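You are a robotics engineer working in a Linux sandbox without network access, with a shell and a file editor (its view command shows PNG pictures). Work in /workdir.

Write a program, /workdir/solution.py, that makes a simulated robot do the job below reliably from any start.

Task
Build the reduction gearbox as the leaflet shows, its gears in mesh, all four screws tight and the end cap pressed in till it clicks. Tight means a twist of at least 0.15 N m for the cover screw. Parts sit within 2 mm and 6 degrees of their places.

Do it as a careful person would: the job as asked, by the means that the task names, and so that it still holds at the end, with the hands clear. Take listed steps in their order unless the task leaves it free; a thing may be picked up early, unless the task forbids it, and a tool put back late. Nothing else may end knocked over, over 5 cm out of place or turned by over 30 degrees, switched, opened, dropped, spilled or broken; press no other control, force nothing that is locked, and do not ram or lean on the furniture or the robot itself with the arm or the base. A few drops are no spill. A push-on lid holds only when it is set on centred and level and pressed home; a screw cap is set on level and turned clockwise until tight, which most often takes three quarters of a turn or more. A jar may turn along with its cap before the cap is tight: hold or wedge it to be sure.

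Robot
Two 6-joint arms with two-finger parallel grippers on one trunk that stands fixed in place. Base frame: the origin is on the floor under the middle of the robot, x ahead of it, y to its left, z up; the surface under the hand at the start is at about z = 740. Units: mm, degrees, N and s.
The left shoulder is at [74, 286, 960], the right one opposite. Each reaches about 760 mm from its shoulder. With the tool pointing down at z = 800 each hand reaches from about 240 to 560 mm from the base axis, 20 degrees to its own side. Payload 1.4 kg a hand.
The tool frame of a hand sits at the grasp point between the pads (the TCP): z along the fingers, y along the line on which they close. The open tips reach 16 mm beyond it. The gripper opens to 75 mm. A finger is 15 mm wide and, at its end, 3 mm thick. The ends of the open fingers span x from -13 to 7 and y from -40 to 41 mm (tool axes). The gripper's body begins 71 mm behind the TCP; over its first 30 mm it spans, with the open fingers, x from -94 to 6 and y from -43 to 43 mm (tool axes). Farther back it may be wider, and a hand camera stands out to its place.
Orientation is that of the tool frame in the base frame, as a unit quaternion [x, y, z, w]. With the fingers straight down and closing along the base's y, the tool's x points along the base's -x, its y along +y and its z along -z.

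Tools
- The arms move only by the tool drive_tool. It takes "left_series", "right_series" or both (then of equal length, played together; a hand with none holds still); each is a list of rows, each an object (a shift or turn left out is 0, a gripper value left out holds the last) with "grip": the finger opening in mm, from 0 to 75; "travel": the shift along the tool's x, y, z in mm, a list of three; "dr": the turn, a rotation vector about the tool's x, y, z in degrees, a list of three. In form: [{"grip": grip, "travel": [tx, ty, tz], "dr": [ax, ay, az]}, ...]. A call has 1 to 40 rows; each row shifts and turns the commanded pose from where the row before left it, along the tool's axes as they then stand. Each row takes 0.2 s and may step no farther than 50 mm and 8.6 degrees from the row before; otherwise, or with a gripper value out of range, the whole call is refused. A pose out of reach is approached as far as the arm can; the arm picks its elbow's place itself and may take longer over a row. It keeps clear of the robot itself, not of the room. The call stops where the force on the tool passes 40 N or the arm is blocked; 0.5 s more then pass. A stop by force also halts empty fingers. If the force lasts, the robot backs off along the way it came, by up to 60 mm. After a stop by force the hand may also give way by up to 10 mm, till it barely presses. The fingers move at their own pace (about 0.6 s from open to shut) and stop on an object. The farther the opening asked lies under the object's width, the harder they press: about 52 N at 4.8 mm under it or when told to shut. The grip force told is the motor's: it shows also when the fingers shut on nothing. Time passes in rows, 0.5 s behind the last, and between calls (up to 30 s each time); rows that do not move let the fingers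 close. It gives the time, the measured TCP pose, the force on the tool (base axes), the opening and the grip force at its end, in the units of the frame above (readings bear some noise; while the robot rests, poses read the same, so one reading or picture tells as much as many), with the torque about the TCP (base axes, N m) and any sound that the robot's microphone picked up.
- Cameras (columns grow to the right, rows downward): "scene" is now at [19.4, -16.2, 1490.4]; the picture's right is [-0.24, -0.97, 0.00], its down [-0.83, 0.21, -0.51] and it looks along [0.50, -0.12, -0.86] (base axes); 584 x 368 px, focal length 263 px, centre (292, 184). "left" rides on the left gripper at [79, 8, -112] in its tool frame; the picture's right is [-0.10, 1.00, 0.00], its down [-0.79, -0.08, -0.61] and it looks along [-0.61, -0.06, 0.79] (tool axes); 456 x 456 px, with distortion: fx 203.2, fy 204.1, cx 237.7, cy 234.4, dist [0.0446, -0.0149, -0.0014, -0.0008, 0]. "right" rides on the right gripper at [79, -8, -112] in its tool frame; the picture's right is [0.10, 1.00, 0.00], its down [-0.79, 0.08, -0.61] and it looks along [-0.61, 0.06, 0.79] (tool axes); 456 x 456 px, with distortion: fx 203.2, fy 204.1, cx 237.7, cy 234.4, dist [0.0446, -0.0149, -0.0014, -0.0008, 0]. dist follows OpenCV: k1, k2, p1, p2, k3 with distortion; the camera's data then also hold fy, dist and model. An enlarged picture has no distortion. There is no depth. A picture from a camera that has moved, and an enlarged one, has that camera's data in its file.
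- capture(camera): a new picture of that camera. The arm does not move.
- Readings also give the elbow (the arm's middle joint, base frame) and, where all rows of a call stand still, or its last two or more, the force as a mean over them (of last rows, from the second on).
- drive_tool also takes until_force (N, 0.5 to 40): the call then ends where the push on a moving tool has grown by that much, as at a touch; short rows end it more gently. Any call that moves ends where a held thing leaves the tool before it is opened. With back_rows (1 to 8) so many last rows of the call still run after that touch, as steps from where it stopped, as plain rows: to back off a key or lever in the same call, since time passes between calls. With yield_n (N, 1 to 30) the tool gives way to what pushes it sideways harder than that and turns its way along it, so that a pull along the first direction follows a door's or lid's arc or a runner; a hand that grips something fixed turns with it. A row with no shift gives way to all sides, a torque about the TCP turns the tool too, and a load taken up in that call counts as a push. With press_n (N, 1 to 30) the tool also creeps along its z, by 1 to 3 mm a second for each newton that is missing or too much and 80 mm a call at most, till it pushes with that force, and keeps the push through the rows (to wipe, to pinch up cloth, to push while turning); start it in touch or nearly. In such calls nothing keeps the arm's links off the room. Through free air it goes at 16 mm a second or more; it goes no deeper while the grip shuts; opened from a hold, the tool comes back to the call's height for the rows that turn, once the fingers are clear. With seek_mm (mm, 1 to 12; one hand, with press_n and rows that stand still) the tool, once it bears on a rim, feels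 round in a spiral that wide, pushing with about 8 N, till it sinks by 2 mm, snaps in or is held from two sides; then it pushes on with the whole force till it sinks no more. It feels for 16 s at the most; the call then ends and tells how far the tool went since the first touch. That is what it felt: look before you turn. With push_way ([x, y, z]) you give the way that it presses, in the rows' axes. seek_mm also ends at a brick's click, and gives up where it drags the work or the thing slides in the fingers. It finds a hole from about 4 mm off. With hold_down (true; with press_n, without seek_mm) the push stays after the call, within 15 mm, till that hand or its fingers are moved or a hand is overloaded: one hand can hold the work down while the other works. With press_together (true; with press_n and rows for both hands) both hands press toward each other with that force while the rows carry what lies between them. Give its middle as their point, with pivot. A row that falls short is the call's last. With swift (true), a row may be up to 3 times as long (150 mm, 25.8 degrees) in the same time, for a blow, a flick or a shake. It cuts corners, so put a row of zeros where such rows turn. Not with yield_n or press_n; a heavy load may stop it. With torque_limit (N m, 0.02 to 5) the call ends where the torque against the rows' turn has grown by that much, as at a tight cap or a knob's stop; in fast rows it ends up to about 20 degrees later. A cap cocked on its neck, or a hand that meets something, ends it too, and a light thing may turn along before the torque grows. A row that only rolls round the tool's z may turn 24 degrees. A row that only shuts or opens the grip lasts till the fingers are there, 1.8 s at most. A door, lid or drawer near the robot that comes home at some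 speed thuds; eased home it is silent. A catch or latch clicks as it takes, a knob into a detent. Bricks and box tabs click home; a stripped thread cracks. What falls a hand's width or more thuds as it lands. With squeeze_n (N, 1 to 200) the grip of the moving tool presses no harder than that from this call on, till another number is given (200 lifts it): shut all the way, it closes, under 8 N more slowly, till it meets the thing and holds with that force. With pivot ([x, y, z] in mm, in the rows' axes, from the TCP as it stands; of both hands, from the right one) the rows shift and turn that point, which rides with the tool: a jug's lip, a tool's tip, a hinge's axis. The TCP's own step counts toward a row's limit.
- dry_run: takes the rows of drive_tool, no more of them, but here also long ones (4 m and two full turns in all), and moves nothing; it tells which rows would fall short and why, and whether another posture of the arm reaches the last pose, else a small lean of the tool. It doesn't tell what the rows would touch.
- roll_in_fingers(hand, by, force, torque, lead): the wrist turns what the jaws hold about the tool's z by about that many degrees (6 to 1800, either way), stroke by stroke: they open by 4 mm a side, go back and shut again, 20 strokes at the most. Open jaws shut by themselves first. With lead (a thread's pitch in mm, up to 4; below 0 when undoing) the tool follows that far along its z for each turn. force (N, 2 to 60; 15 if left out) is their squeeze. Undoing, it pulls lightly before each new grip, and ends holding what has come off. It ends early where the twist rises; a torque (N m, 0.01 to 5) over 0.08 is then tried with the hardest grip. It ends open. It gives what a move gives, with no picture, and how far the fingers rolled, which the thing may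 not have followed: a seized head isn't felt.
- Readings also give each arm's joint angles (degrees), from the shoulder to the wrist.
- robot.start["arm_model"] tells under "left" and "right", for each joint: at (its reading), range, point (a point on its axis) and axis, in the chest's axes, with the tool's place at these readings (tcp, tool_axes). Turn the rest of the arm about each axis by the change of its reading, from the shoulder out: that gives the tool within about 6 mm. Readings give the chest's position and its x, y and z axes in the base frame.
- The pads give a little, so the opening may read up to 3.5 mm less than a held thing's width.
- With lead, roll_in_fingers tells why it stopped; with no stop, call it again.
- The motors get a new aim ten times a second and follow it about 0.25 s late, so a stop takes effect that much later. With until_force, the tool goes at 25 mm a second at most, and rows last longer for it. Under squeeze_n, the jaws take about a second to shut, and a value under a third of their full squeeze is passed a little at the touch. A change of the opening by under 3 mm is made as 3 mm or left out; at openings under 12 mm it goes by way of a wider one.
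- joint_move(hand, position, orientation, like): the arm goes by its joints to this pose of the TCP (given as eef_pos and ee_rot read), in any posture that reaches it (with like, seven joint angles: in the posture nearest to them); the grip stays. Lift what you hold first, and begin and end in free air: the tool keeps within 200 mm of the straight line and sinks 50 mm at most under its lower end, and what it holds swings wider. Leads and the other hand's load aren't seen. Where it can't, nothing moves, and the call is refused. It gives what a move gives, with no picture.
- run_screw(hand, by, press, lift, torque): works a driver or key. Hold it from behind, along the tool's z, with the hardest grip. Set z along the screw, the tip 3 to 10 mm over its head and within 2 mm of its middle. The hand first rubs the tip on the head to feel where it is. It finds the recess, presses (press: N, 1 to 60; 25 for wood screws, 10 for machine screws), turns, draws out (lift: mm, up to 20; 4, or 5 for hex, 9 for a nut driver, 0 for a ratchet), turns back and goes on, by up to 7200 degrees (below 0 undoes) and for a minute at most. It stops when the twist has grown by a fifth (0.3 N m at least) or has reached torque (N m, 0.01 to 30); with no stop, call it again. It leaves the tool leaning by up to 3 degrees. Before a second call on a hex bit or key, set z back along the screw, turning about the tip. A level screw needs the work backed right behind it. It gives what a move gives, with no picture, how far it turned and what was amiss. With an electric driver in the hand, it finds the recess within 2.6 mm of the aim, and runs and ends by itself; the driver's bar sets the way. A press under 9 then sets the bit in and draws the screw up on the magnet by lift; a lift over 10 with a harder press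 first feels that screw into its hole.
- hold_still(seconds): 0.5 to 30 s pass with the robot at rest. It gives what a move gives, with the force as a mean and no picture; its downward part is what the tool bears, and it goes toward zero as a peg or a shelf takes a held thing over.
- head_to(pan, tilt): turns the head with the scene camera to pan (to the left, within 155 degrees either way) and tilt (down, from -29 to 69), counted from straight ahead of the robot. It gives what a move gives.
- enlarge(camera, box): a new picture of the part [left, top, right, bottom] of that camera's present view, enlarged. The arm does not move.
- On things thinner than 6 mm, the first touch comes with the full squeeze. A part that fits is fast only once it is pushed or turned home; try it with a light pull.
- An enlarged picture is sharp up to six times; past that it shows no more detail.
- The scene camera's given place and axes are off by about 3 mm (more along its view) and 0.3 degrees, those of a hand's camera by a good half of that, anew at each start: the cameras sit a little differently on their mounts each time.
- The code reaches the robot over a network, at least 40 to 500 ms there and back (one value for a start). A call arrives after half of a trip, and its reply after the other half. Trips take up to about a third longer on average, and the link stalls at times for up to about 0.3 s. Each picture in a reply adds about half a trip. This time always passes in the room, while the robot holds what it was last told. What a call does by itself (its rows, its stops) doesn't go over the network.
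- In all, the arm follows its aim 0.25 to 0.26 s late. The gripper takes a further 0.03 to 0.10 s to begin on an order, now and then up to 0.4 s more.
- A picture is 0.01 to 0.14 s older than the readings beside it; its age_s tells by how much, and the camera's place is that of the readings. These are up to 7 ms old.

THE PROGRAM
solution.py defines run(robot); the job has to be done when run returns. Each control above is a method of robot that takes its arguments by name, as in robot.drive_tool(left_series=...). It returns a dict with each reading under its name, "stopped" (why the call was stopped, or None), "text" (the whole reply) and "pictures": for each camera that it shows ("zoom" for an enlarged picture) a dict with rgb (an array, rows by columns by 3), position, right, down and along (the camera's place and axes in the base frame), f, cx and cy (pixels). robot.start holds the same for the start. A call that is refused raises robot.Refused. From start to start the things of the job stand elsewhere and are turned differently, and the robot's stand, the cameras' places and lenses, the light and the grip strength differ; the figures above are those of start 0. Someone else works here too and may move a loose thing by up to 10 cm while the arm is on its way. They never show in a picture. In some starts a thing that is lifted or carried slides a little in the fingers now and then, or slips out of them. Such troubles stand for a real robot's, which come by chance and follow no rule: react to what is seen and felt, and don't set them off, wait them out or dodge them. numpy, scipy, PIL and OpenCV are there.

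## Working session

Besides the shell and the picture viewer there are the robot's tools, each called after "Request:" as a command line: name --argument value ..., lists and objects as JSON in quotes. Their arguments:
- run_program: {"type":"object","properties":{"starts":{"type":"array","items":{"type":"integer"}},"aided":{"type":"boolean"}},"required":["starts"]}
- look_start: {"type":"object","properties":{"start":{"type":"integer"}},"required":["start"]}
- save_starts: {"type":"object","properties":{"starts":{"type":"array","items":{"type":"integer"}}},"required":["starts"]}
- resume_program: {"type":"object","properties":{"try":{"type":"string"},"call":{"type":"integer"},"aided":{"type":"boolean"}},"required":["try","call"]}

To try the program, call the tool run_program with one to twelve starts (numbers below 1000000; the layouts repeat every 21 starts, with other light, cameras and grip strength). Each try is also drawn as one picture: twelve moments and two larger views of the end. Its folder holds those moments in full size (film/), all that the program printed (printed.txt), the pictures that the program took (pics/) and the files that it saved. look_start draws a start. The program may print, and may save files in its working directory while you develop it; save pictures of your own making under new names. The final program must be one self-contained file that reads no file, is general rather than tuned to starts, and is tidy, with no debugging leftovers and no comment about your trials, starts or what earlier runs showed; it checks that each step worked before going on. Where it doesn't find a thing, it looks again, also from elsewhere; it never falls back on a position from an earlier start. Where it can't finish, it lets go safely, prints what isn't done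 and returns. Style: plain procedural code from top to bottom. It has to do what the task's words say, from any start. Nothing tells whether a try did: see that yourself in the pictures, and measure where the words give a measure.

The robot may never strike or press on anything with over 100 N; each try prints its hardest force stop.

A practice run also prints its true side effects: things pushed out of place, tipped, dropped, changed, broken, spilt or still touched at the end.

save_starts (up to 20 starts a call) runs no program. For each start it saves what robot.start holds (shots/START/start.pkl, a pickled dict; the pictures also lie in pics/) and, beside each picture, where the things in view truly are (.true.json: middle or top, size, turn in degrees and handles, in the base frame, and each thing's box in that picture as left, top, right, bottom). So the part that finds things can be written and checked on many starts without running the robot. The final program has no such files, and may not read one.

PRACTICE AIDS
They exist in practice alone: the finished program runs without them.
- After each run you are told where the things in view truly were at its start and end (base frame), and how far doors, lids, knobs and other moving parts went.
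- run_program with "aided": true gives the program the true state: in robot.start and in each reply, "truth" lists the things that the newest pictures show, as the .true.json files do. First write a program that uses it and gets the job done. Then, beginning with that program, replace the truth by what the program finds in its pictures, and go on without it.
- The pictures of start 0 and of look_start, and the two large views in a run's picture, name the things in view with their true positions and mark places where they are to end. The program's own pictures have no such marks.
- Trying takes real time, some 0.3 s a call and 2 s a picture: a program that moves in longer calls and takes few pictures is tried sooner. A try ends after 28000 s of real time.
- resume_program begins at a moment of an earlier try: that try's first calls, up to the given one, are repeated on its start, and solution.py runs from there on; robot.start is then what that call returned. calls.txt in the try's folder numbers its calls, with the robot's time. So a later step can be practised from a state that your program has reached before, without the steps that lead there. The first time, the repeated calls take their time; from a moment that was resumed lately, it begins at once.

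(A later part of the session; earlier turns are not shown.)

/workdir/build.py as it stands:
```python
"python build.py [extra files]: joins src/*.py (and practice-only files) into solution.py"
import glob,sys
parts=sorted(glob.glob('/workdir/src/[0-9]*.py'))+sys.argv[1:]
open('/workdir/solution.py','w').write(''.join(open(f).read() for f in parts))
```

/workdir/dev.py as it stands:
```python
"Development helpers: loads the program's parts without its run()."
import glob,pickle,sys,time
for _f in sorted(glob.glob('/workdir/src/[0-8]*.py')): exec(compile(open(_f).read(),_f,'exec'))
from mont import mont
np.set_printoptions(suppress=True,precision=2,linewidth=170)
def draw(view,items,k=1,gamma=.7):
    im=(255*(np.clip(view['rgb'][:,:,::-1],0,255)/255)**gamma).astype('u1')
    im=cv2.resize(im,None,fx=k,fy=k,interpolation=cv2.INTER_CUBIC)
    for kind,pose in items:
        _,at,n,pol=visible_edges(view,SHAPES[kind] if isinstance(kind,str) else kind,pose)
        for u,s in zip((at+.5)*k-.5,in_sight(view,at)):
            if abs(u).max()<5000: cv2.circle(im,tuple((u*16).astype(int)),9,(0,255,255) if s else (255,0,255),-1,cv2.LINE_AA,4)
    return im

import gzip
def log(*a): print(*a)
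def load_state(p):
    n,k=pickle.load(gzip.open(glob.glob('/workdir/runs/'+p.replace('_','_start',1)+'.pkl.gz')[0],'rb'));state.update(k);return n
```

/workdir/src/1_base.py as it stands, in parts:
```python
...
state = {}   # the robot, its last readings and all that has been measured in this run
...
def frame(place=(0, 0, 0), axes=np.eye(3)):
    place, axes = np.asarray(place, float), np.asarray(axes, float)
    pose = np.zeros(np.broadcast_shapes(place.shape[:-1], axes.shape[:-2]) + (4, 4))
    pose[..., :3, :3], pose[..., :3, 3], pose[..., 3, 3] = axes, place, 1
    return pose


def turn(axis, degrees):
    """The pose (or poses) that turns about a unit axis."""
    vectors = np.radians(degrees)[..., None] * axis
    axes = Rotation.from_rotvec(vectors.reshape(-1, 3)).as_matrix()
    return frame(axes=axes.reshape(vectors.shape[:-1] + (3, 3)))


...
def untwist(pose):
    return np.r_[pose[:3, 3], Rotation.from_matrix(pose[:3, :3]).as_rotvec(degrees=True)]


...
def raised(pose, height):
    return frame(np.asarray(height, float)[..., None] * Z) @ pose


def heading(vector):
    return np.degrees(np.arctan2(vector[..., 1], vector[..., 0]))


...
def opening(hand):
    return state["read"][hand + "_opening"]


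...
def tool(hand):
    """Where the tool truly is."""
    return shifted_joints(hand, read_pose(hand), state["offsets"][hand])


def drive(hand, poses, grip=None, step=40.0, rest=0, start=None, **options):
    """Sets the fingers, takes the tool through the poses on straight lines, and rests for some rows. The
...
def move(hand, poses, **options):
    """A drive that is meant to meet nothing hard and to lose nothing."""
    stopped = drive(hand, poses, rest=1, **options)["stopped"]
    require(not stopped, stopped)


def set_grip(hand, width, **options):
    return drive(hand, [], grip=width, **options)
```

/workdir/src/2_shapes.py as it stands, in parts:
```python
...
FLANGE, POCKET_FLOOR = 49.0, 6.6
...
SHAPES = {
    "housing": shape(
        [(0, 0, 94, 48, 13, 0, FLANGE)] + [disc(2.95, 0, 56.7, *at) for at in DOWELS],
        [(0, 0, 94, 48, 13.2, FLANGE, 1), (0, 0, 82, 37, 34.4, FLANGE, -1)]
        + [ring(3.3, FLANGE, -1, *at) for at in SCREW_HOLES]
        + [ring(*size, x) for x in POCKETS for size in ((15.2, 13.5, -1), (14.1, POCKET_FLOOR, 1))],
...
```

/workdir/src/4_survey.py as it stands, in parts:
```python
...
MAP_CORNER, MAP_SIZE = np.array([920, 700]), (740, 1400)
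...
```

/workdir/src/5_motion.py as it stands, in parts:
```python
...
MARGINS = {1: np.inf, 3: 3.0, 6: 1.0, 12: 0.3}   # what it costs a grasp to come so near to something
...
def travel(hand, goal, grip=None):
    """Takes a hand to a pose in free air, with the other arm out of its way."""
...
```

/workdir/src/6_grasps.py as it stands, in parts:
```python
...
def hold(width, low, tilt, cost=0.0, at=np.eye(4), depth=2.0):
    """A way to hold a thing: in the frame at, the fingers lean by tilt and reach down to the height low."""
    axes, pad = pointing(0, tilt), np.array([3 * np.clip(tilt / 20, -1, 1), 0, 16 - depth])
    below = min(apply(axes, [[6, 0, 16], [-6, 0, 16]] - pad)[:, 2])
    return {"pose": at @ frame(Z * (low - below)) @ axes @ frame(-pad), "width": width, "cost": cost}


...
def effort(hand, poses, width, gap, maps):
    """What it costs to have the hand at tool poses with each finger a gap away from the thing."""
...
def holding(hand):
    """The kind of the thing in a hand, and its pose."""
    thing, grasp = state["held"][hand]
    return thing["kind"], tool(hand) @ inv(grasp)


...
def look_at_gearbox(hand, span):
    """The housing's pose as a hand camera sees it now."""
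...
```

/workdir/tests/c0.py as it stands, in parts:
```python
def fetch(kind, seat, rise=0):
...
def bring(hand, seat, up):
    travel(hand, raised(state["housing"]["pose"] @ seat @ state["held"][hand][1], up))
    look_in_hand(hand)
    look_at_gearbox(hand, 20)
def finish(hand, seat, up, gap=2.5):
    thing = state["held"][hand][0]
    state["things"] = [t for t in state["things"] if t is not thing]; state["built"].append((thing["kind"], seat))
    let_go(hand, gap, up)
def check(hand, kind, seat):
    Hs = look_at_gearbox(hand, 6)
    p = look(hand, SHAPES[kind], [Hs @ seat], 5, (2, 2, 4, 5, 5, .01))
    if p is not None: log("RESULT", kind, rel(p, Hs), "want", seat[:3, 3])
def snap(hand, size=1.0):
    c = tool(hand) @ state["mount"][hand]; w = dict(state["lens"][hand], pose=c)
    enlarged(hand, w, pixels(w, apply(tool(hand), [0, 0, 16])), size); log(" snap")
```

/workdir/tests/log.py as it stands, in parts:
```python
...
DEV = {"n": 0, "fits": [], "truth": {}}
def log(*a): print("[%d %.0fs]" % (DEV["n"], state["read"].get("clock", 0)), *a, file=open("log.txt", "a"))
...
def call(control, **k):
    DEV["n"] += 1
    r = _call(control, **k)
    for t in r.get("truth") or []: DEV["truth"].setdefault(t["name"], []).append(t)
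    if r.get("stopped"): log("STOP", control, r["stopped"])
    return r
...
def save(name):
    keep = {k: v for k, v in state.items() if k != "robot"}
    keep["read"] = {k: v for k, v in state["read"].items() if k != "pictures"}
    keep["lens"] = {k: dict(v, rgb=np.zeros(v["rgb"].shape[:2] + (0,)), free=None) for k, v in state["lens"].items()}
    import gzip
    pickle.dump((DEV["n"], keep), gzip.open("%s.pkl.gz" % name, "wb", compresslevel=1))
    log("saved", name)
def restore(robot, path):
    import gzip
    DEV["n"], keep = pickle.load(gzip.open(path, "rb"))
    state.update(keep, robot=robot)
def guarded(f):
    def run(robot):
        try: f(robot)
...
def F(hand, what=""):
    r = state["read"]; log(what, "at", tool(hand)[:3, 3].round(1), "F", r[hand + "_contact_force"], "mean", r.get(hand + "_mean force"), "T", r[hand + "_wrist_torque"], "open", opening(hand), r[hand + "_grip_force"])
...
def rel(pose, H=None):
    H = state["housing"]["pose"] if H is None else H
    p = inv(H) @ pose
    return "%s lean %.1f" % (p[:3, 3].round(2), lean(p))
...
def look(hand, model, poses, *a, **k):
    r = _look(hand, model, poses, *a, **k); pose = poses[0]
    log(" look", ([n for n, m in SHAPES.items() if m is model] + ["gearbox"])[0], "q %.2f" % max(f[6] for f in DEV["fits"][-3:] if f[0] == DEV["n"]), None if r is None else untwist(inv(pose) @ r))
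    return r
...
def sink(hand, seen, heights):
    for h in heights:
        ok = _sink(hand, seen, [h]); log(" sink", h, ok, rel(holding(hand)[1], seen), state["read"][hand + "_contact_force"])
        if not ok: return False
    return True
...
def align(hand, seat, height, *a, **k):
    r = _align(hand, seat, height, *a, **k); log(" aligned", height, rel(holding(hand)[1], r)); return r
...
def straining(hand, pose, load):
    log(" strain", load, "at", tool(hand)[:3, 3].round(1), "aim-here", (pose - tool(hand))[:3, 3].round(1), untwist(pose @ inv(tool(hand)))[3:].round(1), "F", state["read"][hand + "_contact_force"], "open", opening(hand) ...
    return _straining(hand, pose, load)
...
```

Request:
resume_program --try "023_start35" --call 362

```text
start 35: the program ran to its end; ended at 669 s after 45 calls; force stops 0; side effects: none; picture: runs/025_start35/film.png
truly, at the start (base frame, mm): gearbox housing middle [380.0, 93.0, 769.0], turned -89.0 degrees; sealed bearing middle [548.0, 143.0, 744.0], turned -41.0 degrees; sealed bearing middle [486.0, 18.0, 744.0], turned 74.0 degrees; sealed bearing middle [468.0, 260.0, 744.0], turned -33.0 degrees; sealed bearing middle [485.0, 69.0, 744.0], turned -78.0 degrees; sealed bearing middle [384.0, 322.0, 744.0], turned 75.0 degrees; sealed bearing middle [604.0, 133.0, 744.0], turned 98.0 degrees; output shaft middle [427.0, 492.0, 780.0], turned -99.0 degrees; cluster gear shaft middle [694.0, 418.0, 768.0], turned -47.0 degrees; input pinion shaft middle [655.0, 193.0, 780.0], turned 80.0 degrees; gearbox cover middle [655.0, -59.0, 749.0], turned 86.0 degrees; end cap middle [559.0, -78.0, 746.0], turned 104.0 degrees; cover screw middle [480.0, -106.0, 745.0], turned 100.0 degrees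; cover screw middle [349.0, -87.0, 745.0], turned -67.0 degrees; cover screw middle [330.0, -143.0, 745.0], turned -93.0 degrees; cover screw middle [532.0, -210.0, 745.0], turned 166.0 degrees
truly, at the end (base frame, mm): gearbox housing middle [380.0, 93.0, 769.0], turned -89.0 degrees; sealed bearing middle [388.0, 134.0, 818.0], turned -117.0 degrees; sealed bearing middle [381.0, 48.0, 800.0], turned 69.0 degrees; output shaft middle [379.0, 138.0, 788.0], turned -151.0 degrees; input pinion shaft middle [381.0, 48.0, 788.0], turned 62.0 degrees; gearbox cover middle [381.0, 93.0, 799.0], turned 91.0 degrees; end cap middle [559.0, -78.0, 746.0], turned 104.0 degrees; cover screw middle [480.0, -106.0, 745.0], turned 100.0 degrees; cover screw middle [344.0, 172.0, 794.0], turned 25.0 degrees; cover screw middle [330.0, -143.0, 745.0], turned -93.0 degrees; cover screw middle [532.0, -210.0, 745.0], turned 166.0 degrees
```

```bash
cd /workdir; cut -c1-300 runs/025_start35/log.txt
```

```text
[362 556s] now 239.9678806531805
[364 559s]  look gearbox q 0.65 [-0.06 -0.95  0.82  0.   -0.01  0.09]
[367 568s] turned 210 depth 0.7 [ 2.69 -0.05  0.29  0.17 -0.72  0.  ] F [-2.6, 0.0, 5.2] T [0.09, 0.02, 0.06] 10.4 49.8
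[368 568s]  snap
[369 572s] back [ 1.57 -2.24 -1.22  0.02 -0.67 -0.28] F [-1.7, 1.8, 0.9] T [-0.01, 0.01, 0.0] 23.3 0.1
[370 572s]  look screw q 0.59 [-1.26  1.55 -0.95  0.11 -0.12  0.  ]
[370 572s] screw [78.74 36.55 47.33] lean 0.2 want 48.2719827577231
[371 576s] turned 210 depth 1.5 [ 3.7  -0.14 -0.88  0.24 -0.61  0.  ] F [-2.9, -0.1, 0.8] T [-0.04, 0.15, 0.04] 12.1 49.7
[372 579s] back [ 3.32 -1.7   1.39 -0.2  -0.76 -0.31] F [1.6, -0.9, -0.7] T [0.07, 0.01, -0.07] 23.0 0.1
[373 582s] turned 210 depth 2.2 [ 5.36  0.12  0.5   0.33 -1.45  0.  ] F [-5.0, -1.2, 6.1] T [0.02, 0.01, 0.04] 10.4 49.9
[374 586s] back [ 4.65 -2.46 -0.7  -0.55 -1.28 -0.03] F [-0.9, 1.0, 0.1] T [-0.01, -0.02, -0.01] 23.3 0.0
[375 586s]  look screw q 0.54 [-0.63  1.43 -1.05  0.04 -0.07  0.  ]
[375 586s] screw [79.37 36.43 45.76] lean 0.1 want 46.81553653768461
[376 590s] turned 210 depth 2.9 [-3.76  7.95  0.14  1.3   0.93 -0.01] F [-0.6, 1.5, 0.5] T [-0.04, -0.04, 0.0] 0.0 35.9
[377 593s] back [ 3.96 23.91  0.52  4.92 -0.6  -0.76] F [-1.2, 0.4, 1.2] T [0.0, 0.01, -0.04] 22.8 0.0
[378 596s] turned 209 depth 3.6 [-4.95 15.31  0.15  3.17  0.97 -0.03] F [-3.0, 1.0, 1.3] T [-0.04, -0.03, 0.05] 0.0 38.7
[379 599s] back [ 2.1   0.3  -0.34 -0.16 -0.51 -0.21] F [-1.6, 1.4, 0.2] T [0.03, -0.01, 0.01] 23.0 0.1
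[380 599s]  look screw q 0.56 [-1.04  1.53 -0.21  0.04 -0.07  0.  ]
[380 599s] screw [78.96 36.53 45.15] lean 0.1 want 45.36011616174817
[381 603s] turned 209 depth 4.4 [ 3.69  0.26  0.15  0.09 -0.81  0.  ] F [0.4, 0.0, 0.2] T [-0.01, 0.1, 0.03] 11.6 50.1
[382 603s]  snap
[383 607s] back [ 1.49 -1.94  0.5  -0.28 -0.19 -0.54] F [-1.3, 0.6, 0.5] T [-0.01, 0.0, -0.01] 22.6 0.0
[384 610s] turned 210 depth 5.1 [ 3.83 -0.63 -0.36 -0.19 -0.93 -0.  ] F [-2.9, 0.1, 1.2] T [-0.06, 0.04, 0.07] 11.7 50.4
[385 613s] back [ 2.95 -2.19 -0.48 -0.48 -0.7  -0.17] F [3.4, -1.0, 0.1] T [-0.02, -0.01, -0.05] 22.8 0.0
[386 613s]  look screw q 0.53 [-1.45  1.52  0.86 -0.11 -0.1  -0.  ]
[386 613s] screw [78.55 36.52 44.77] lean 0.1 want 43.904953814504715
[387 617s] turned 210 depth 5.8 [ 5.38 -0.19 -0.58 -0.02 -1.4  -0.  ] F [-4.4, -0.2, 0.4] T [-0.06, -0.01, 0.03] 11.6 50.3
[388 620s] back [ 4.85 -2.56  1.3  -0.65 -1.12 -0.45] F [-0.8, 0.5, 0.6] T [0.01, 0.03, -0.02] 22.4 0.0
[389 622s] STOP drive_tool stopped in row 2 (left hand): the held thing left the tool; the commanded pose is now the measured one
[389 622s] turned 18 depth 5.9 [11.08  3.27  0.25  0.52 -2.93  0.01] F [1.0, 0.7, -0.4] T [0.05, -0.02, 0.04] 0.0 38.5
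[390 624s] back [-1.83 -0.82  0.49 -0.25  0.13  0.05] F [-0.9, 0.8, 1.0] T [-0.01, -0.04, -0.03] 23.0 0.1
[391 624s]  look screw q 0.56 [ 0.25  1.18 -0.91 -0.01  0.01  0.  ]
[391 624s] screw [80.25 36.18 42.21] lean 0.0 want 43.11432816447977
[392 628s] turned 209 depth 6.6 [ 1.01 -0.17  0.02  0.08 -0.57  0.  ] F [-2.5, 1.3, 2.5] T [0.02, 0.07, 0.02] 11.6 50.2
[393 631s] back [ 0.27  0.13 -0.34 -0.22 -0.11 -0.53] F [-1.6, 1.1, 0.7] T [0.01, 0.01, -0.04] 22.6 0.0
[393 631s] saved nearly
[394 636s] turned 210 depth 7.3 [ 2.53 -0.36 -0.09 -0.31 -0.88 -0.  ] F [-0.6, -0.8, 0.1] T [-0.07, -0.1, 0.03] 11.6 49.8
[395 640s] back [ 1.96 -1.96  0.81 -0.56 -0.46 -0.25] F [-0.1, -0.3, -0.8] T [-0.05, -0.02, -0.05] 22.6 0.1
[396 640s]  look screw q 0.54 [ 0.28  1.12 -0.19 -0.04  0.01 -0.  ]
[396 640s] screw [80.27 36.12 41.47] lean 0.0 want 41.65944036975158
[397 646s] turned 210 depth 8.1 [ 3.6   0.05  0.14 -0.27 -0.88 -0.  ] F [-4.2, 1.2, 5.5] T [-0.12, 0.01, -0.05] 11.7 49.6
[398 649s] back [ 3.6  -1.77 -0.07 -0.44 -0.86 -0.34] F [-0.9, 0.8, 0.7] T [0.0, 0.01, 0.02] 22.8 0.1
[399 654s] turned 210 depth 8.1 [ 4.7  -0.44 -0.68 -0.06 -1.24 -0.  ] F [-4.6, 0.2, -0.4] T [-0.08, -0.08, 0.03] 11.6 50.2
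[400 654s]  snap
[401 658s] back [ 3.53 -3.77  0.06 -0.7  -0.96 -0.21] F [-0.5, -0.7, 0.6] T [0.01, 0.01, -0.04] 22.6 0.0
[402 658s]  look screw q 0.50 [-1.89  1.37  0.41 -0.06 -0.04 -0.  ]
[402 658s] screw [78.11 36.37 41.31] lean 0.1 want 40.9
[403 662s] STOP drive_tool stopped in row 11 (left hand): the held thing left the tool; the commanded pose is now the measured one
[403 662s] turned 114 depth 8.1 [11.23  0.74  1.9   0.12 -2.32  0.  ] F [-1.8, -0.2, 1.1] T [-0.01, -0.09, 0.04] 0.0 38.4
[404 664s] back [ 0.47 -0.52  0.24  0.04  0.07 -0.08] F [-1.7, 0.4, 1.8] T [0.0, 0.01, 0.03] 23.0 0.2
[405 666s] STOP drive_tool stopped in row 5 (left hand): the torque grew by the amount asked; the commanded pose is now the measured one
[405 666s] turned 25 depth 8.1 [-2.6   0.08  0.59 -0.1   0.56  0.  ] F [-1.1, 1.2, 1.0] T [-0.02, -0.06, -0.11] 10.4 49.6
[406 668s] back [ 0.98 -0.73  0.01 -0.17 -0.36  0.85] F [-2.1, 1.3, 0.1] T [-0.04, -0.03, 0.01] 23.5 0.2
[407 668s]  look screw q 0.56 [-0.43  1.36 -0.5   0.11 -0.09 -0.  ]
[407 668s] screw [79.57 36.36 40.4 ] lean 0.1 want 40.9
[407 668s] saved tight
```

```bash
cd /workdir; cat > tests/c.py <<'EOF'
@guarded
def run(robot):
    restore(robot, "/workdir/runs/025_start35/tight.pkl.gz")
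    hand = "left"
    H = state["housing"]["pose"]
    seat = frame([80, 35, FLANGE - 8.1])
    grasp = frame([2, 0, 0]) @ hold(13, 17.5, 15)["pose"]
    grasp = frame([-2.3, 0, 0]) @ hold(13, 17.5, 15)["pose"]
    lo, hi = 140, 350
    def tr():
        call("capture", camera=hand)
        log([t for t in state["read"]["truth"] if "screw" in t["name"] and t.get("middle", t.get("top"))[2] > 780])
    tr()
    for limit in (.2, .3, .4, .6, None):
        p = look(hand, SHAPES["screw"], [H @ seat], 5, (2, 2, 4, .5, .5, .01), least=.3)
        S = frame(p[:3, 3], (H @ seat)[:3, :3]); S[2, 3] = (H @ seat)[2, 3]
        move(hand, [S @ turn(Z, hi) @ grasp]); move(hand, [S @ turn(Z, hi) @ grasp])
        def dev(what, a):
            log(what, untwist(inv(S @ turn(Z, a)) @ tool(hand) @ inv(grasp)), "F", state["read"][hand + "_contact_force"], "T", state["read"][hand + "_wrist_torque"], opening(hand), state["read"][hand + "_grip_force"])
        dev("start", hi)
        a = np.linspace(hi, hi - 60, 13)[1:]
        r = drive(hand, [S @ turn(Z, x) @ grasp for x in a], grip=0, start=S @ turn(Z, hi) @ grasp, **({"torque_limit": limit} if limit else {}))
        now = heading((inv(S @ turn(Z, 245)) @ tool(hand) @ inv(grasp))[:3, 0]) + 245
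        dev("limit %s turned %.0f" % (limit, hi - now), now)
        log(r["text"][-300:])
        set_grip(hand, 23); F(hand)
        move(hand, [S @ turn(Z, hi) @ grasp])
        tr()
EOF
python build.py tests/log.py tests/c0.py tests/c.py
```

```text
(no output)
```

Request:
resume_program --try "025_start35" --call 407 --aided true

```text
start 35: the program ran to its end; ended at 670 s after 1 calls; force stops 0; side effects: none; picture: runs/026_start35/film.png
truly, at the start (base frame, mm): gearbox housing middle [380.0, 93.0, 769.0], turned -89.0 degrees; sealed bearing middle [548.0, 143.0, 744.0], turned -41.0 degrees; sealed bearing middle [486.0, 18.0, 744.0], turned 74.0 degrees; sealed bearing middle [468.0, 260.0, 744.0], turned -33.0 degrees; sealed bearing middle [485.0, 69.0, 744.0], turned -78.0 degrees; sealed bearing middle [384.0, 322.0, 744.0], turned 75.0 degrees; sealed bearing middle [604.0, 133.0, 744.0], turned 98.0 degrees; output shaft middle [427.0, 492.0, 780.0], turned -99.0 degrees; cluster gear shaft middle [694.0, 418.0, 768.0], turned -47.0 degrees; input pinion shaft middle [655.0, 193.0, 780.0], turned 80.0 degrees; gearbox cover middle [655.0, -59.0, 749.0], turned 86.0 degrees; end cap middle [559.0, -78.0, 746.0], turned 104.0 degrees; cover screw middle [480.0, -106.0, 745.0], turned 100.0 degrees; cover screw middle [349.0, -87.0, 745.0], turned -67.0 degrees; cover screw middle [330.0, -143.0, 745.0], turned -93.0 degrees; cover screw middle [532.0, -210.0, 745.0], turned 166.0 degrees
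truly, at the end (base frame, mm): gearbox housing middle [380.0, 93.0, 769.0], turned -89.0 degrees; sealed bearing middle [388.0, 134.0, 818.0], turned -117.0 degrees; sealed bearing middle [380.0, 93.0, 800.0], turned 63.0 degrees; sealed bearing middle [381.0, 48.0, 800.0], turned 69.0 degrees; output shaft middle [379.0, 138.0, 788.0], turned -151.0 degrees; cluster gear shaft middle [380.0, 93.0, 776.0], turned -74.0 degrees; gearbox cover middle [381.0, 93.0, 799.0], turned 91.0 degrees; end cap middle [559.0, -78.0, 746.0], turned 104.0 degrees; cover screw middle [344.0, 172.0, 794.0], turned 25.0 degrees
e "solution.py", line 1341, in tr
    log([t for t in state["read"]["truth"] if "screw" in t["name"] and t.get("middle", t.get("top"))[2] > 780])
                                                                       ~~~~~~~~~~~~~~~~~~~~~~~~~~~~~^^^
TypeError: 'NoneType' object is not subscriptable
```

```bash
cd /workdir; cut -c1-500 runs/026_start35/log.txt | grep -v -E "^(right_|chest|head)"
```

```text
[408 668s] Traceback (most recent call last):
  File "solution.py", line 1259, in run
    try: f(robot)
         ~^^^^^^^
  File "solution.py", line 1342, in run
    tr()
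    ~~^^
  File "solution.py", line 1341, in tr
    log([t for t in state["read"]["truth"] if "screw" in t["name"] and t.get("middle", t.get("top"))[2] > 780])
                                                                       ~~~~~~~~~~~~~~~~~~~~~~~~~~~~~^^^
TypeError: 'NoneType' object is not subscriptable
```

```bash
cd /workdir; sed -i 's/ if "screw" in t\["name"\] and t.get("middle", t.get("top"))\[2\] > 780\]/ if "screw" in t["name"]][:2]/' tests/c.py; python build.py tests/log.py tests/c0.py tests/c.py
```

```text
(no output)
```

Request:
resume_program --try "025_start35" --call 407 --aided true

```text
start 35: the program ran to its end; ended at 724 s after 36 calls; force stops 0; side effects: none; picture: runs/027_start35/film.png
truly, at the start (base frame, mm): gearbox housing middle [380.0, 93.0, 769.0], turned -89.0 degrees; sealed bearing middle [548.0, 143.0, 744.0], turned -41.0 degrees; sealed bearing middle [486.0, 18.0, 744.0], turned 74.0 degrees; sealed bearing middle [468.0, 260.0, 744.0], turned -33.0 degrees; sealed bearing middle [485.0, 69.0, 744.0], turned -78.0 degrees; sealed bearing middle [384.0, 322.0, 744.0], turned 75.0 degrees; sealed bearing middle [604.0, 133.0, 744.0], turned 98.0 degrees; output shaft middle [427.0, 492.0, 780.0], turned -99.0 degrees; cluster gear shaft middle [694.0, 418.0, 768.0], turned -47.0 degrees; input pinion shaft middle [655.0, 193.0, 780.0], turned 80.0 degrees; gearbox cover middle [655.0, -59.0, 749.0], turned 86.0 degrees; end cap middle [559.0, -78.0, 746.0], turned 104.0 degrees; cover screw middle [480.0, -106.0, 745.0], turned 100.0 degrees; cover screw middle [349.0, -87.0, 745.0], turned -67.0 degrees; cover screw middle [330.0, -143.0, 745.0], turned -93.0 degrees; cover screw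 middle [532.0, -210.0, 745.0], turned 166.0 degrees
truly, at the end (base frame, mm): gearbox housing middle [380.0, 93.0, 769.0], turned -89.0 degrees; sealed bearing middle [388.0, 134.0, 818.0], turned -117.0 degrees; sealed bearing middle [380.0, 93.0, 800.0], turned 63.0 degrees; sealed bearing middle [381.0, 48.0, 800.0], turned 69.0 degrees; output shaft middle [379.0, 138.0, 788.0], turned -151.0 degrees; cluster gear shaft middle [380.0, 93.0, 776.0], turned -74.0 degrees; gearbox cover middle [381.0, 93.0, 799.0], turned 91.0 degrees; end cap middle [559.0, -78.0, 746.0], turned 104.0 degrees; cover screw middle [344.0, 172.0, 794.0], turned 18.0 degrees
```

```bash
cd /workdir; cut -c1-500 runs/027_start35/log.txt | grep -v -E "^(right_|chest|head)"
```

```text
[408 668s] [{'name': 'cover screw', 'centre': [344.0, 172.0, 794.0], 'size': [13.0, 13.0, 24.0], 'yaw': 25.0, 'tilt': 0, 'foot_top_z': [782.0, 806.0]}]
[409 668s]  look screw q 0.51 [-0.42  1.33  0.33 -0.03 -0.09  0.  ]
[411 672s] start [-0.28  0.67  0.01  0.17  0.05 -0.07] F [1.1, -0.2, -0.6] T [-0.02, -0.01, 0.0] 23.5 0.0
[412 676s] STOP drive_tool stopped in row 9 (left hand): the torque grew by the amount asked; the commanded pose is now the measured one
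[412 676s] limit 0.2 turned 28 [-1.34 -1.32  0.23 -0.69  0.35  0.  ] F [0.0, -0.5, -0.4] T [-0.06, 0.05, -0.02] 10.4 50.1
[412 676s] 
left joints allow a turn about the tool's z of: [210.0, -40.0]
stopped in row 9 (left hand): the torque grew by the amount asked; the commanded pose is now the measured one
[413 677s]  at [335.1 177.2 815.8] F [-0.3, 0.3, -0.5] mean [0.12, 0.01, -0.25] T [-0.01, 0.02, 0.0] open 23.5 0.1
[415 679s] [{'name': 'cover screw', 'centre': [344.0, 172.0, 794.0], 'size': [13.0, 13.0, 24.0], 'yaw': 24.0, 'tilt': 0, 'foot_top_z': [782.0, 806.0]}]
[416 679s]  look screw q 0.48 [-1.43  0.27  1.09 -0.02 -0.12 -0.  ]
[418 683s] start [ 0.47 -0.12  0.01 -0.12 -0.05  0.22] F [-1.4, 0.3, 0.1] T [0.0, -0.02, -0.02] 23.5 0.1
[419 686s] STOP drive_tool stopped in row 9 (left hand): the torque grew by the amount asked; the commanded pose is now the measured one
[419 686s] limit 0.3 turned 31 [-2.2   0.68  0.45 -0.04  0.76  0.  ] F [-1.9, 1.7, 0.2] T [-0.03, 0.0, 0.04] 10.5 50.2
[419 686s] 
left joints allow a turn about the tool's z of: [200.0, -40.0]
stopped in row 9 (left hand): the torque grew by the amount asked; the commanded pose is now the measured one
[420 688s]  at [334.4 176.7 815.9] F [-0.3, -0.7, -0.9] mean [0.08, -0.05, 0.0] T [-0.02, -0.01, 0.03] open 23.5 0.0
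[422 690s] [{'name': 'cover screw', 'centre': [344.0, 172.0, 794.0], 'size': [13.0, 13.0, 24.0], 'yaw': 22.0, 'tilt': 0, 'foot_top_z': [782.0, 806.0]}]
[423 690s]  look screw q 0.50 [-0.41  1.44  0.53  0.03 -0.11 -0.  ]
[425 693s] start [-0.17  0.64 -0.45  0.18 -0.11 -0.07] F [0.0, -0.7, -1.3] T [0.01, -0.02, -0.02] 23.5 0.1
[426 697s] STOP drive_tool stopped in row 10 (left hand): the torque grew by the amount asked; the commanded pose is now the measured one
[426 697s] limit 0.4 turned 36 [-1.2  -1.39  0.58 -0.62  0.2   0.  ] F [-1.3, 0.1, 1.1] T [0.03, 0.03, 0.09] 10.5 50.6
[426 697s] left joints allow a turn about the tool's z of: [200.0, -40.0]
stopped in row 10 (left hand): the torque grew by the amount asked; the commanded pose is now the measured one
[427 698s]  at [334.4 177.6 816. ] F [0.5, -0.2, 0.3] mean [0.13, -0.37, 0.23] T [0.02, 0.0, 0.05] open 22.6 0.0
[429 700s] [{'name': 'cover screw', 'centre': [344.0, 172.0, 794.0], 'size': [13.0, 13.0, 24.0], 'yaw': 19.0, 'tilt': 0, 'foot_top_z': [782.0, 806.0]}]
[430 700s]  look screw q 0.54 [-1.1   1.61  0.59  0.11 -0.1   0.  ]
[432 704s] start [-0.7   0.84 -0.46  0.1   0.37  0.25] F [-1.7, 1.0, -0.5] T [0.03, -0.01, 0.02] 22.6 0.1
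[433 708s] limit 0.6 turned 58 [-2.76 -0.62 -0.19 -0.32  0.6   0.  ] F [1.1, -1.1, 5.4] T [0.03, 0.0, 0.23] 11.9 50.2
[433 708s]  0.1
left joints allow a turn about the tool's z of: [170.0, -70.0]
[434 709s]  at [332.3 179.2 814.3] F [0.6, 0.3, 1.4] mean [1.0, -1.24, 1.21] T [0.03, -0.01, 0.05] open 23.0 0.1
[436 712s] [{'name': 'cover screw', 'centre': [344.0, 172.0, 794.0], 'size': [13.0, 13.0, 24.0], 'yaw': 18.0, 'tilt': 0, 'foot_top_z': [782.0, 806.0]}]
[437 712s]  look screw q 0.56 [-1.18  1.62  0.35 -0.05 -0.1   0.  ]
[439 716s] start [-0.48  0.62 -0.18  0.15  0.04  0.  ] F [-0.5, -0.1, -1.2] T [0.02, 0.01, -0.01] 23.0 0.1
[440 719s] limit None turned 59 [-1.32 -0.05 -0.02  0.04  0.43 -0.  ] F [-5.1, 1.4, 5.7] T [-0.02, -0.07, 0.26] 11.9 50.2
[440 719s]  0.1
left joints allow a turn about the tool's z of: [170.0, -70.0]
[441 720s]  at [333.9 179.2 814.7] F [-2.5, 2.3, 0.6] mean [0.07, -0.24, -0.28] T [-0.03, -0.05, 0.01] open 23.0 0.1
[443 723s] [{'name': 'cover screw', 'centre': [344.0, 172.0, 794.0], 'size': [13.0, 13.0, 24.0], 'yaw': 18.0, 'tilt': 0, 'foot_top_z': [782.0, 806.0]}]
```

```bash
cd /workdir; cat > tests/c.py <<'EOF'
@guarded
def run(robot):
    restore(robot, "/workdir/runs/025_start35/tight.pkl.gz")
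    move("left", [raised(tool("left"), 40)])
    hand, seat = fetch("cap", frame([0, 0, 63]), 3)
    save("cap_picked")
    bring(hand, seat, 35)
    S = align(hand, seat, 9, .5); snap(hand, .4)
    save("cap_over")
    ok = sink(hand, S, (4, 1)); snap(hand, .4)
    aim = command = tool(hand)
    for f in (5, 10, 15, 20, 25, 30):
        command, start = straining(hand, aim, np.array([0, 0, -f, 0, 0, 0.])), command
        r = drive(hand, [command], step=6, rest=2, start=start)
        log(f, rel(holding(hand)[1], S), r[hand + "_contact_force"], [l for l in r["text"].split("\n") if not l.startswith(("left_", "right_", "chest", "head", "clock"))], [k for k in r if not k.startswith(("left_", "right_"))])
    snap(hand, .4)
    drive(hand, [tool(hand)], step=6, rest=1, start=command)
    finish(hand, seat, 35); check(hand, "cap", seat); snap(hand, .4)
EOF
python build.py tests/log.py tests/c0.py tests/c.py
```

```text
(no output)
```

Request:
resume_program --try "025_start35" --call 407

```text
start 35: the program ran to its end; ended at 725 s after 33 calls; force stops 0; side effects: none; picture: runs/028_start35/film.png
truly, at the start (base frame, mm): gearbox housing middle [380.0, 93.0, 769.0], turned -89.0 degrees; sealed bearing middle [548.0, 143.0, 744.0], turned -41.0 degrees; sealed bearing middle [486.0, 18.0, 744.0], turned 74.0 degrees; sealed bearing middle [468.0, 260.0, 744.0], turned -33.0 degrees; sealed bearing middle [485.0, 69.0, 744.0], turned -78.0 degrees; sealed bearing middle [384.0, 322.0, 744.0], turned 75.0 degrees; sealed bearing middle [604.0, 133.0, 744.0], turned 98.0 degrees; output shaft middle [427.0, 492.0, 780.0], turned -99.0 degrees; cluster gear shaft middle [694.0, 418.0, 768.0], turned -47.0 degrees; input pinion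 shaft middle [655.0, 193.0, 780.0], turned 80.0 degrees; gearbox cover middle [655.0, -59.0, 749.0], turned 86.0 degrees; end cap middle [559.0, -78.0, 746.0], turned 104.0 degrees; cover screw middle [480.0, -106.0, 745.0], turned 100.0 degrees; cover screw middle [349.0, -87.0, 745.0], turned -67.0 degrees; cover screw middle [330.0, -143.0, 745.0], turned -93.0 degrees; cover screw middle [532.0, -210.0, 745.0], turned 166.0 degrees
truly, at the end (base frame, mm): gearbox housing middle [380.0, 93.0, 769.0], turned -89.0 degrees; sealed bearing middle [388.0, 134.0, 818.0], turned -117.0 degrees; sealed bearing middle [380.0, 93.0, 800.0], turned 63.0 degrees; sealed bearing middle [381.0, 48.0, 800.0], turned 69.0 degrees; output shaft middle [379.0, 138.0, 788.0], turned -151.0 degrees; cluster gear shaft middle [380.0, 93.0, 776.0], turned -74.0 degrees; input pinion shaft middle [381.0, 48.0, 788.0], turned 62.0 degrees; gearbox cover middle [381.0, 93.0, 799.0], turned 91.0 degrees; end cap middle [380.0, 93.0, 811.0], turned 124.0 degrees; cover screw middle [344.0, 172.0, 794.0], turned 25.0 degrees
```

```bash
cd /workdir; cut -c1-400 runs/028_start35/log.txt
```

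```text
[408 670s] plan cap [561. -65. 740.] lean 0 right cost 0.77 final w 34 gap 6 tilts 28 28 0.1s
[408 670s] PICK cap right
[411 682s]  look cap q 0.89 [ 0.44  0.41 -2.46  0.05 -0.29  0.  ]
[413 684s]  look cap q 0.78 [-0.51  0.28 -0.23 -0.01  0.11 -0.  ]
[415 687s]  picked 32.1 49.7 [ 0.01  0.11  0.4   0.18 -0.01 -0.34]
[415 687s] saved cap_picked
[417 690s]  look cap q 0.81 [ 0.85  0.51  0.98 -0.11  0.03 -0.  ]
[418 690s]  look gearbox q 0.75 [-1.52 -2.12  1.37 -0.3  -0.47 -0.26]
[419 690s]  look gearbox q 0.71 [ 0.47 -0.47  1.12 -0.43 -0.37 -0.21]
[421 695s]  look gearbox q 0.70 [ 0.46 -0.19  2.14 -0.11 -0.42  0.11]
[423 698s]  look gearbox q 0.75 [-0.31  0.29  1.07  0.02 -0.47  0.08]
[423 698s]  aligned 9 [ 0.14 -0.25  9.03] lean 0.4
[424 698s]  snap
[424 698s] saved cap_over
[425 702s]  sink 4 True [ 0.72 -0.27  4.34] lean 0.1 [0.6, 0.6, 0.1]
[426 703s]  sink 1 True [0.89 0.14 1.13] lean 0.1 [-0.5, 0.0, 0.9]
[427 703s]  snap
[427 703s]  strain [ 0.  0. -5.  0.  0.  0.] at [376.5  98.1 825.3] aim-here [0. 0. 0.] [ 0.  0. -0.] F [-0.5, 0.0, 0.9] open 32.1
[428 705s] 5 [-0.22 -0.42 -0.85] lean 0.1 [1.0, 2.1, 7.8] ["right joints allow a turn about the tool's z of: [120.0, -120.0]"] ['stopped', 'text', 'clock', "right joints allow a turn about the tool's z of", 'chest position', 'chest axes', 'head pan, tilt', 'pictures']
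[428 705s]  strain [  0.   0. -10.   0.   0.   0.] at [375.6  97.3 823.3] aim-here [0.9 0.8 2. ] [-0. -0. -0.] F [1.0, 2.1, 7.8] open 32.1
[429 707s] 10 [-0.69 -1.13 -2.13] lean 0.5 [-1.7, -0.7, 13.4] ["right joints allow a turn about the tool's z of: [120.0, -120.0]"] ['stopped', 'text', 'clock', "right joints allow a turn about the tool's z of", 'chest position', 'chest axes', 'head pan, tilt', 'pictures']
[429 707s]  strain [  0.   0. -15.   0.   0.   0.] at [375.4  96.6 822. ] aim-here [1.1 1.5 3.2] [ 0.4 -0.2  0.1] F [-1.7, -0.7, 13.4] open 32.1
[430 709s] 15 [-2.59 -2.37 -3.99] lean 0.8 [-0.9, -0.6, 19.2] ["right joints allow a turn about the tool's z of: [120.0, -120.0]"] ['stopped', 'text', 'clock', "right joints allow a turn about the tool's z of", 'chest position', 'chest axes', 'head pan, tilt', 'pictures']
[430 709s]  strain [  0.   0. -20.   0.   0.   0.] at [374.1  95.  820.2] aim-here [2.4 3.2 5.1] [ 0.6 -0.5  0.1] F [-0.9, -0.6, 19.2] open 32.1
[431 711s] 20 [-5.06 -3.91 -6.89] lean 1.4 [0.6, 0.7, 22.8] ["right joints allow a turn about the tool's z of: [120.0, -120.0]"] ['stopped', 'text', 'clock', "right joints allow a turn about the tool's z of", 'chest position', 'chest axes', 'head pan, tilt', 'pictures']
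[431 711s]  strain [  0.   0. -25.   0.   0.   0.] at [372.3  92.9 817.3] aim-here [4.2 5.2 8. ] [ 1.  -0.9 -0. ] F [0.6, 0.7, 22.8] open 32.1
[432 713s] 25 [ -7.16  -4.5  -11.53] lean 2.2 [0.4, 1.7, 25.6] ["right joints allow a turn about the tool's z of: [120.0, -120.0]"] ['stopped', 'text', 'clock', "right joints allow a turn about the tool's z of", 'chest position', 'chest axes', 'head pan, tilt', 'pictures']
[432 713s]  strain [  0.   0. -30.   0.   0.   0.] at [370.7  92.  812.7] aim-here [ 5.8  6.1 12.5] [ 1.6 -1.4 -0.2] F [0.4, 1.7, 25.6] open 32.1
[433 715s] 30 [ -7.84  -5.87 -13.29] lean 2.6 [-2.2, -1.0, 29.6] ["right joints allow a turn about the tool's z of: [120.0, -120.0]"] ['stopped', 'text', 'clock', "right joints allow a turn about the tool's z of", 'chest position', 'chest axes', 'head pan, tilt', 'pictures']
[434 715s]  snap
[438 722s]  look gearbox q 0.70 [ 1.   -0.57  1.58 -0.29 -0.5  -0.03]
[439 722s]  look cap q 0.88 [ 0.03  0.02  0.56  0.01  0.29 -0.  ]
[439 722s] RESULT cap [ 0.02 -0.03 63.56] lean 0.3 want [ 0.  0. 63.]
[440 722s]  snap
```

```bash
cd /workdir; python show.py 028_35 424 427 434 438 439 440 c3; grep -i -c click runs/028_start35/*.txt
```

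```text
runs/028_start35/calls.txt:0
runs/028_start35/log.txt:0
runs/028_start35/printed.txt:0
```

View /workdir/v/a.png

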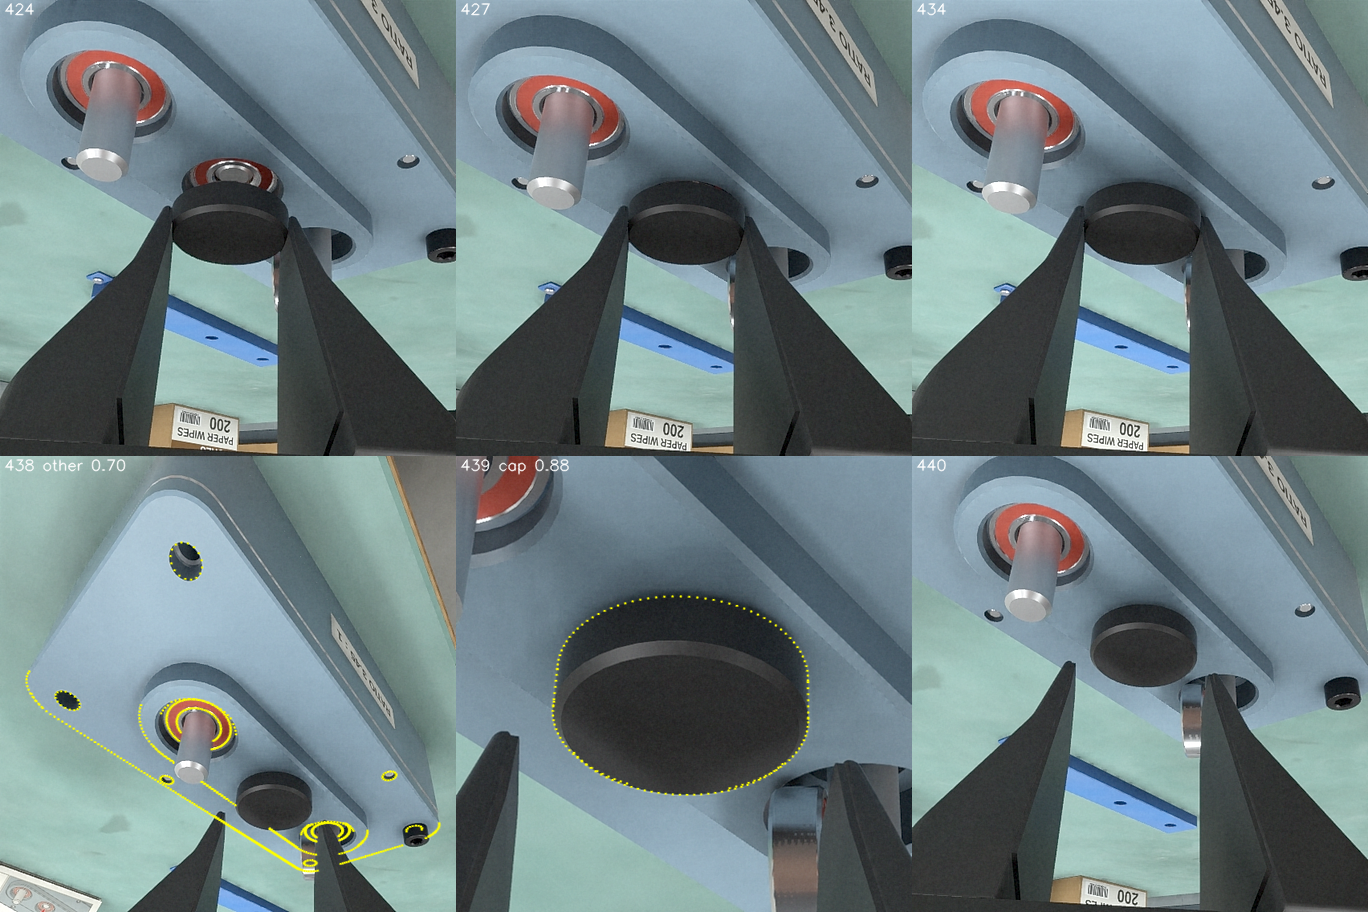

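```bash
cd /workdir; python - <<'EOF'
s=open('tests/log.py').read()
s=s.replace('''    state.update(keep, robot=robot)
''','''    state.update(keep, robot=robot)
    state["read"].update({k: v for k, v in robot.start.items() if k != "pictures"})
''').replace('''    if r.get("stopped"): log(''','''    odd = [l for l in r["text"].split("\\n") if l and not l.startswith(("left_", "right_", "chest", "head", "clock", "left joints", "right joints", "stopped"))]
    if odd and control not in ("enlarge", "capture"): log("TEXT", odd, [k for k in r if not k.startswith(("left", "right", "chest", "head"))])
    if r.get("stopped"): log(''')
open('tests/log.py','w').write(s)
EOF
cat > tests/c.py <<'EOF'
@guarded
def run(robot):
    restore(robot, "/workdir/runs/028_start35/cap_over.pkl.gz"); DEV["n"] = 440
    state["held"]["right"] = None
    seat = frame([0, 0, 63]); state["built"].append(("cap", seat))
    hand = "left"
    H = state["housing"]["pose"]
    poses = H @ seat @ turn(Z, np.arange(0, 360, 15.)) @ hold(0, 12, 0)["pose"]
    cost = effort(hand, poses, 0, 0, {m: np.zeros(MAP_SIZE) for m in MARGINS}); log(cost)
    g = inv(H @ seat) @ poses[cost.argmin()]
    travel(hand, raised(H @ seat @ g, 25), grip=0)
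    for h in (8, 3):
        Hs = look_at_gearbox(hand, 8)
        move(hand, [raised(Hs @ seat @ g, h)])
    save("cap_tip")
    aim = command = Hs @ seat @ g
    move(hand, [aim], step=3); snap(hand, .4)
    for f in (10, 20, 25, 30, 34, 37):
        command, start = straining(hand, aim, np.array([0, 0, -f, 0, 0, 0.])), command
        r = drive(hand, [command], step=6, rest=2, start=start)
        log(f, (tool(hand) - aim)[:3, 3], r[hand + "_contact_force"])
        if f in (20, 30, 37): snap(hand, .4)
        if r["stopped"]: command = tool(hand); break
    drive(hand, [raised(aim, 30)], step=10, rest=1, start=command)
    set_grip(hand, 50)
    check(hand, "cap", seat); snap(hand, .4)
EOF
python build.py tests/log.py tests/c0.py tests/c.py
```

```text
(no output)
```

Request:
resume_program --try "028_start35" --call 440

```text
start 35: the program ran to its end; ended at 762 s after 22 calls; force stops 0; side effects: none; picture: runs/029_start35/film.png
truly, at the start (base frame, mm): gearbox housing middle [380.0, 93.0, 769.0], turned -89.0 degrees; sealed bearing middle [548.0, 143.0, 744.0], turned -41.0 degrees; sealed bearing middle [486.0, 18.0, 744.0], turned 74.0 degrees; sealed bearing middle [468.0, 260.0, 744.0], turned -33.0 degrees; sealed bearing middle [485.0, 69.0, 744.0], turned -78.0 degrees; sealed bearing middle [384.0, 322.0, 744.0], turned 75.0 degrees; sealed bearing middle [604.0, 133.0, 744.0], turned 98.0 degrees; output shaft middle [427.0, 492.0, 780.0], turned -99.0 degrees; cluster gear shaft middle [694.0, 418.0, 768.0], turned -47.0 degrees; input pinion shaft middle [655.0, 193.0, 780.0], turned 80.0 degrees; gearbox cover middle [655.0, -59.0, 749.0], turned 86.0 degrees; end cap middle [559.0, -78.0, 746.0], turned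 104.0 degrees; cover screw middle [480.0, -106.0, 745.0], turned 100.0 degrees; cover screw middle [349.0, -87.0, 745.0], turned -67.0 degrees; cover screw middle [330.0, -143.0, 745.0], turned -93.0 degrees; cover screw middle [532.0, -210.0, 745.0], turned 166.0 degrees
truly, at the end (base frame, mm): gearbox housing middle [380.0, 93.0, 769.0], turned -89.0 degrees; sealed bearing middle [388.0, 134.0, 818.0], turned -117.0 degrees; sealed bearing middle [380.0, 93.0, 800.0], turned 63.0 degrees; sealed bearing middle [381.0, 48.0, 800.0], turned 69.0 degrees; output shaft middle [379.0, 138.0, 788.0], turned -151.0 degrees; cluster gear shaft middle [380.0, 93.0, 776.0], turned -74.0 degrees; input pinion shaft middle [381.0, 48.0, 788.0], turned 62.0 degrees; gearbox cover middle [381.0, 93.0, 799.0], turned 91.0 degrees; end cap middle [381.0, 93.0, 810.0], turned 124.0 degrees; cover screw middle [344.0, 172.0, 794.0], turned 25.0 degrees; red hex key middle [490.0, -290.0, 796.0], turned -90.0 degrees
```

```bash
cd /workdir; cut -c1-400 runs/029_start35/log.txt
```

```text
[440 724s] [ inf  inf  inf  inf  inf  inf  inf  inf 1.34 0.52 0.37 0.25 0.15 0.08 0.03 0.01 0.   0.02 0.06 0.12 0.2  0.31 0.45 0.85]
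[443 737s]  look gearbox q 0.71 [ 1.02  0.36  0.53 -0.42  0.1  -0.13]
[445 740s]  look gearbox q 0.66 [ 0.75 -0.59  0.2  -0.62 -0.12  0.34]
[446 743s] saved cap_tip
[448 744s]  snap
[448 744s]  strain [  0.   0. -10.   0.   0.   0.] at [377.9 103.1 832. ] aim-here [-0.2 -0.  -0.8] [ 0.3 -0.  -0.1] F [-1.4, 0.6, 4.4] open 0.0
[449 746s] TEXT ['heard: snap'] ['stopped', 'text', 'clock', 'heard', 'pictures']
[449 746s] 10 [ 0.13 -0.44 -1.46] [0.0, -0.8, 14.1]
[449 746s]  strain [  0.   0. -20.   0.   0.   0.] at [377.8 102.7 829.7] aim-here [-0.1  0.4  1.5] [ 0.1 -0.   0.1] F [0.0, -0.8, 14.1] open 0.0
[450 748s] 20 [-0.09 -0.03 -3.25] [-0.2, 0.7, 25.8]
[451 748s]  snap
[451 748s]  strain [  0.   0. -25.   0.   0.   0.] at [377.6 103.1 827.9] aim-here [0.1 0.  3.3] [0.1 0.1 0.1] F [-0.2, 0.7, 25.8] open 0.0
[452 750s] 25 [-1.69  0.55 -4.68] [0.3, -0.3, 30.4]
[452 750s]  strain [  0.   0. -30.   0.   0.   0.] at [376.  103.7 826.5] aim-here [ 1.7 -0.5  4.7] [-0.3 -0.2 -0.1] F [0.3, -0.3, 30.4] open 0.0
[453 751s] 30 [-2.52  1.14 -7.54] [0.2, -1.2, 31.8]
[454 751s]  snap
[454 751s]  strain [  0.   0. -34.   0.   0.   0.] at [375.2 104.2 823.6] aim-here [ 2.5 -1.1  7.5] [-0.3 -0.4  0.1] F [0.2, -1.2, 31.8] open 0.0
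[455 753s] 34 [-2.91  1.24 -8.89] [-2.2, 1.6, 34.3]
[455 753s]  strain [  0.   0. -37.   0.   0.   0.] at [374.8 104.3 822.3] aim-here [ 2.9 -1.2  8.9] [-0.5 -0.7  0. ] F [-2.2, 1.6, 34.3] open 0.0
[456 755s] 37 [-2.83  1.53 -9.57] [-1.8, 0.8, 39.5]
[457 755s]  snap
[460 759s]  look gearbox q 0.71 [-2.11  0.28  0.65 -0.55  0.37 -0.33]
[461 759s]  look cap q 0.95 [ 0.01 -0.11 -0.36  0.66 -0.23 -0.  ]
[461 759s] RESULT cap [ 0.01 -0.11 62.64] lean 0.7 want [ 0.  0. 63.]
[462 759s]  snap
```

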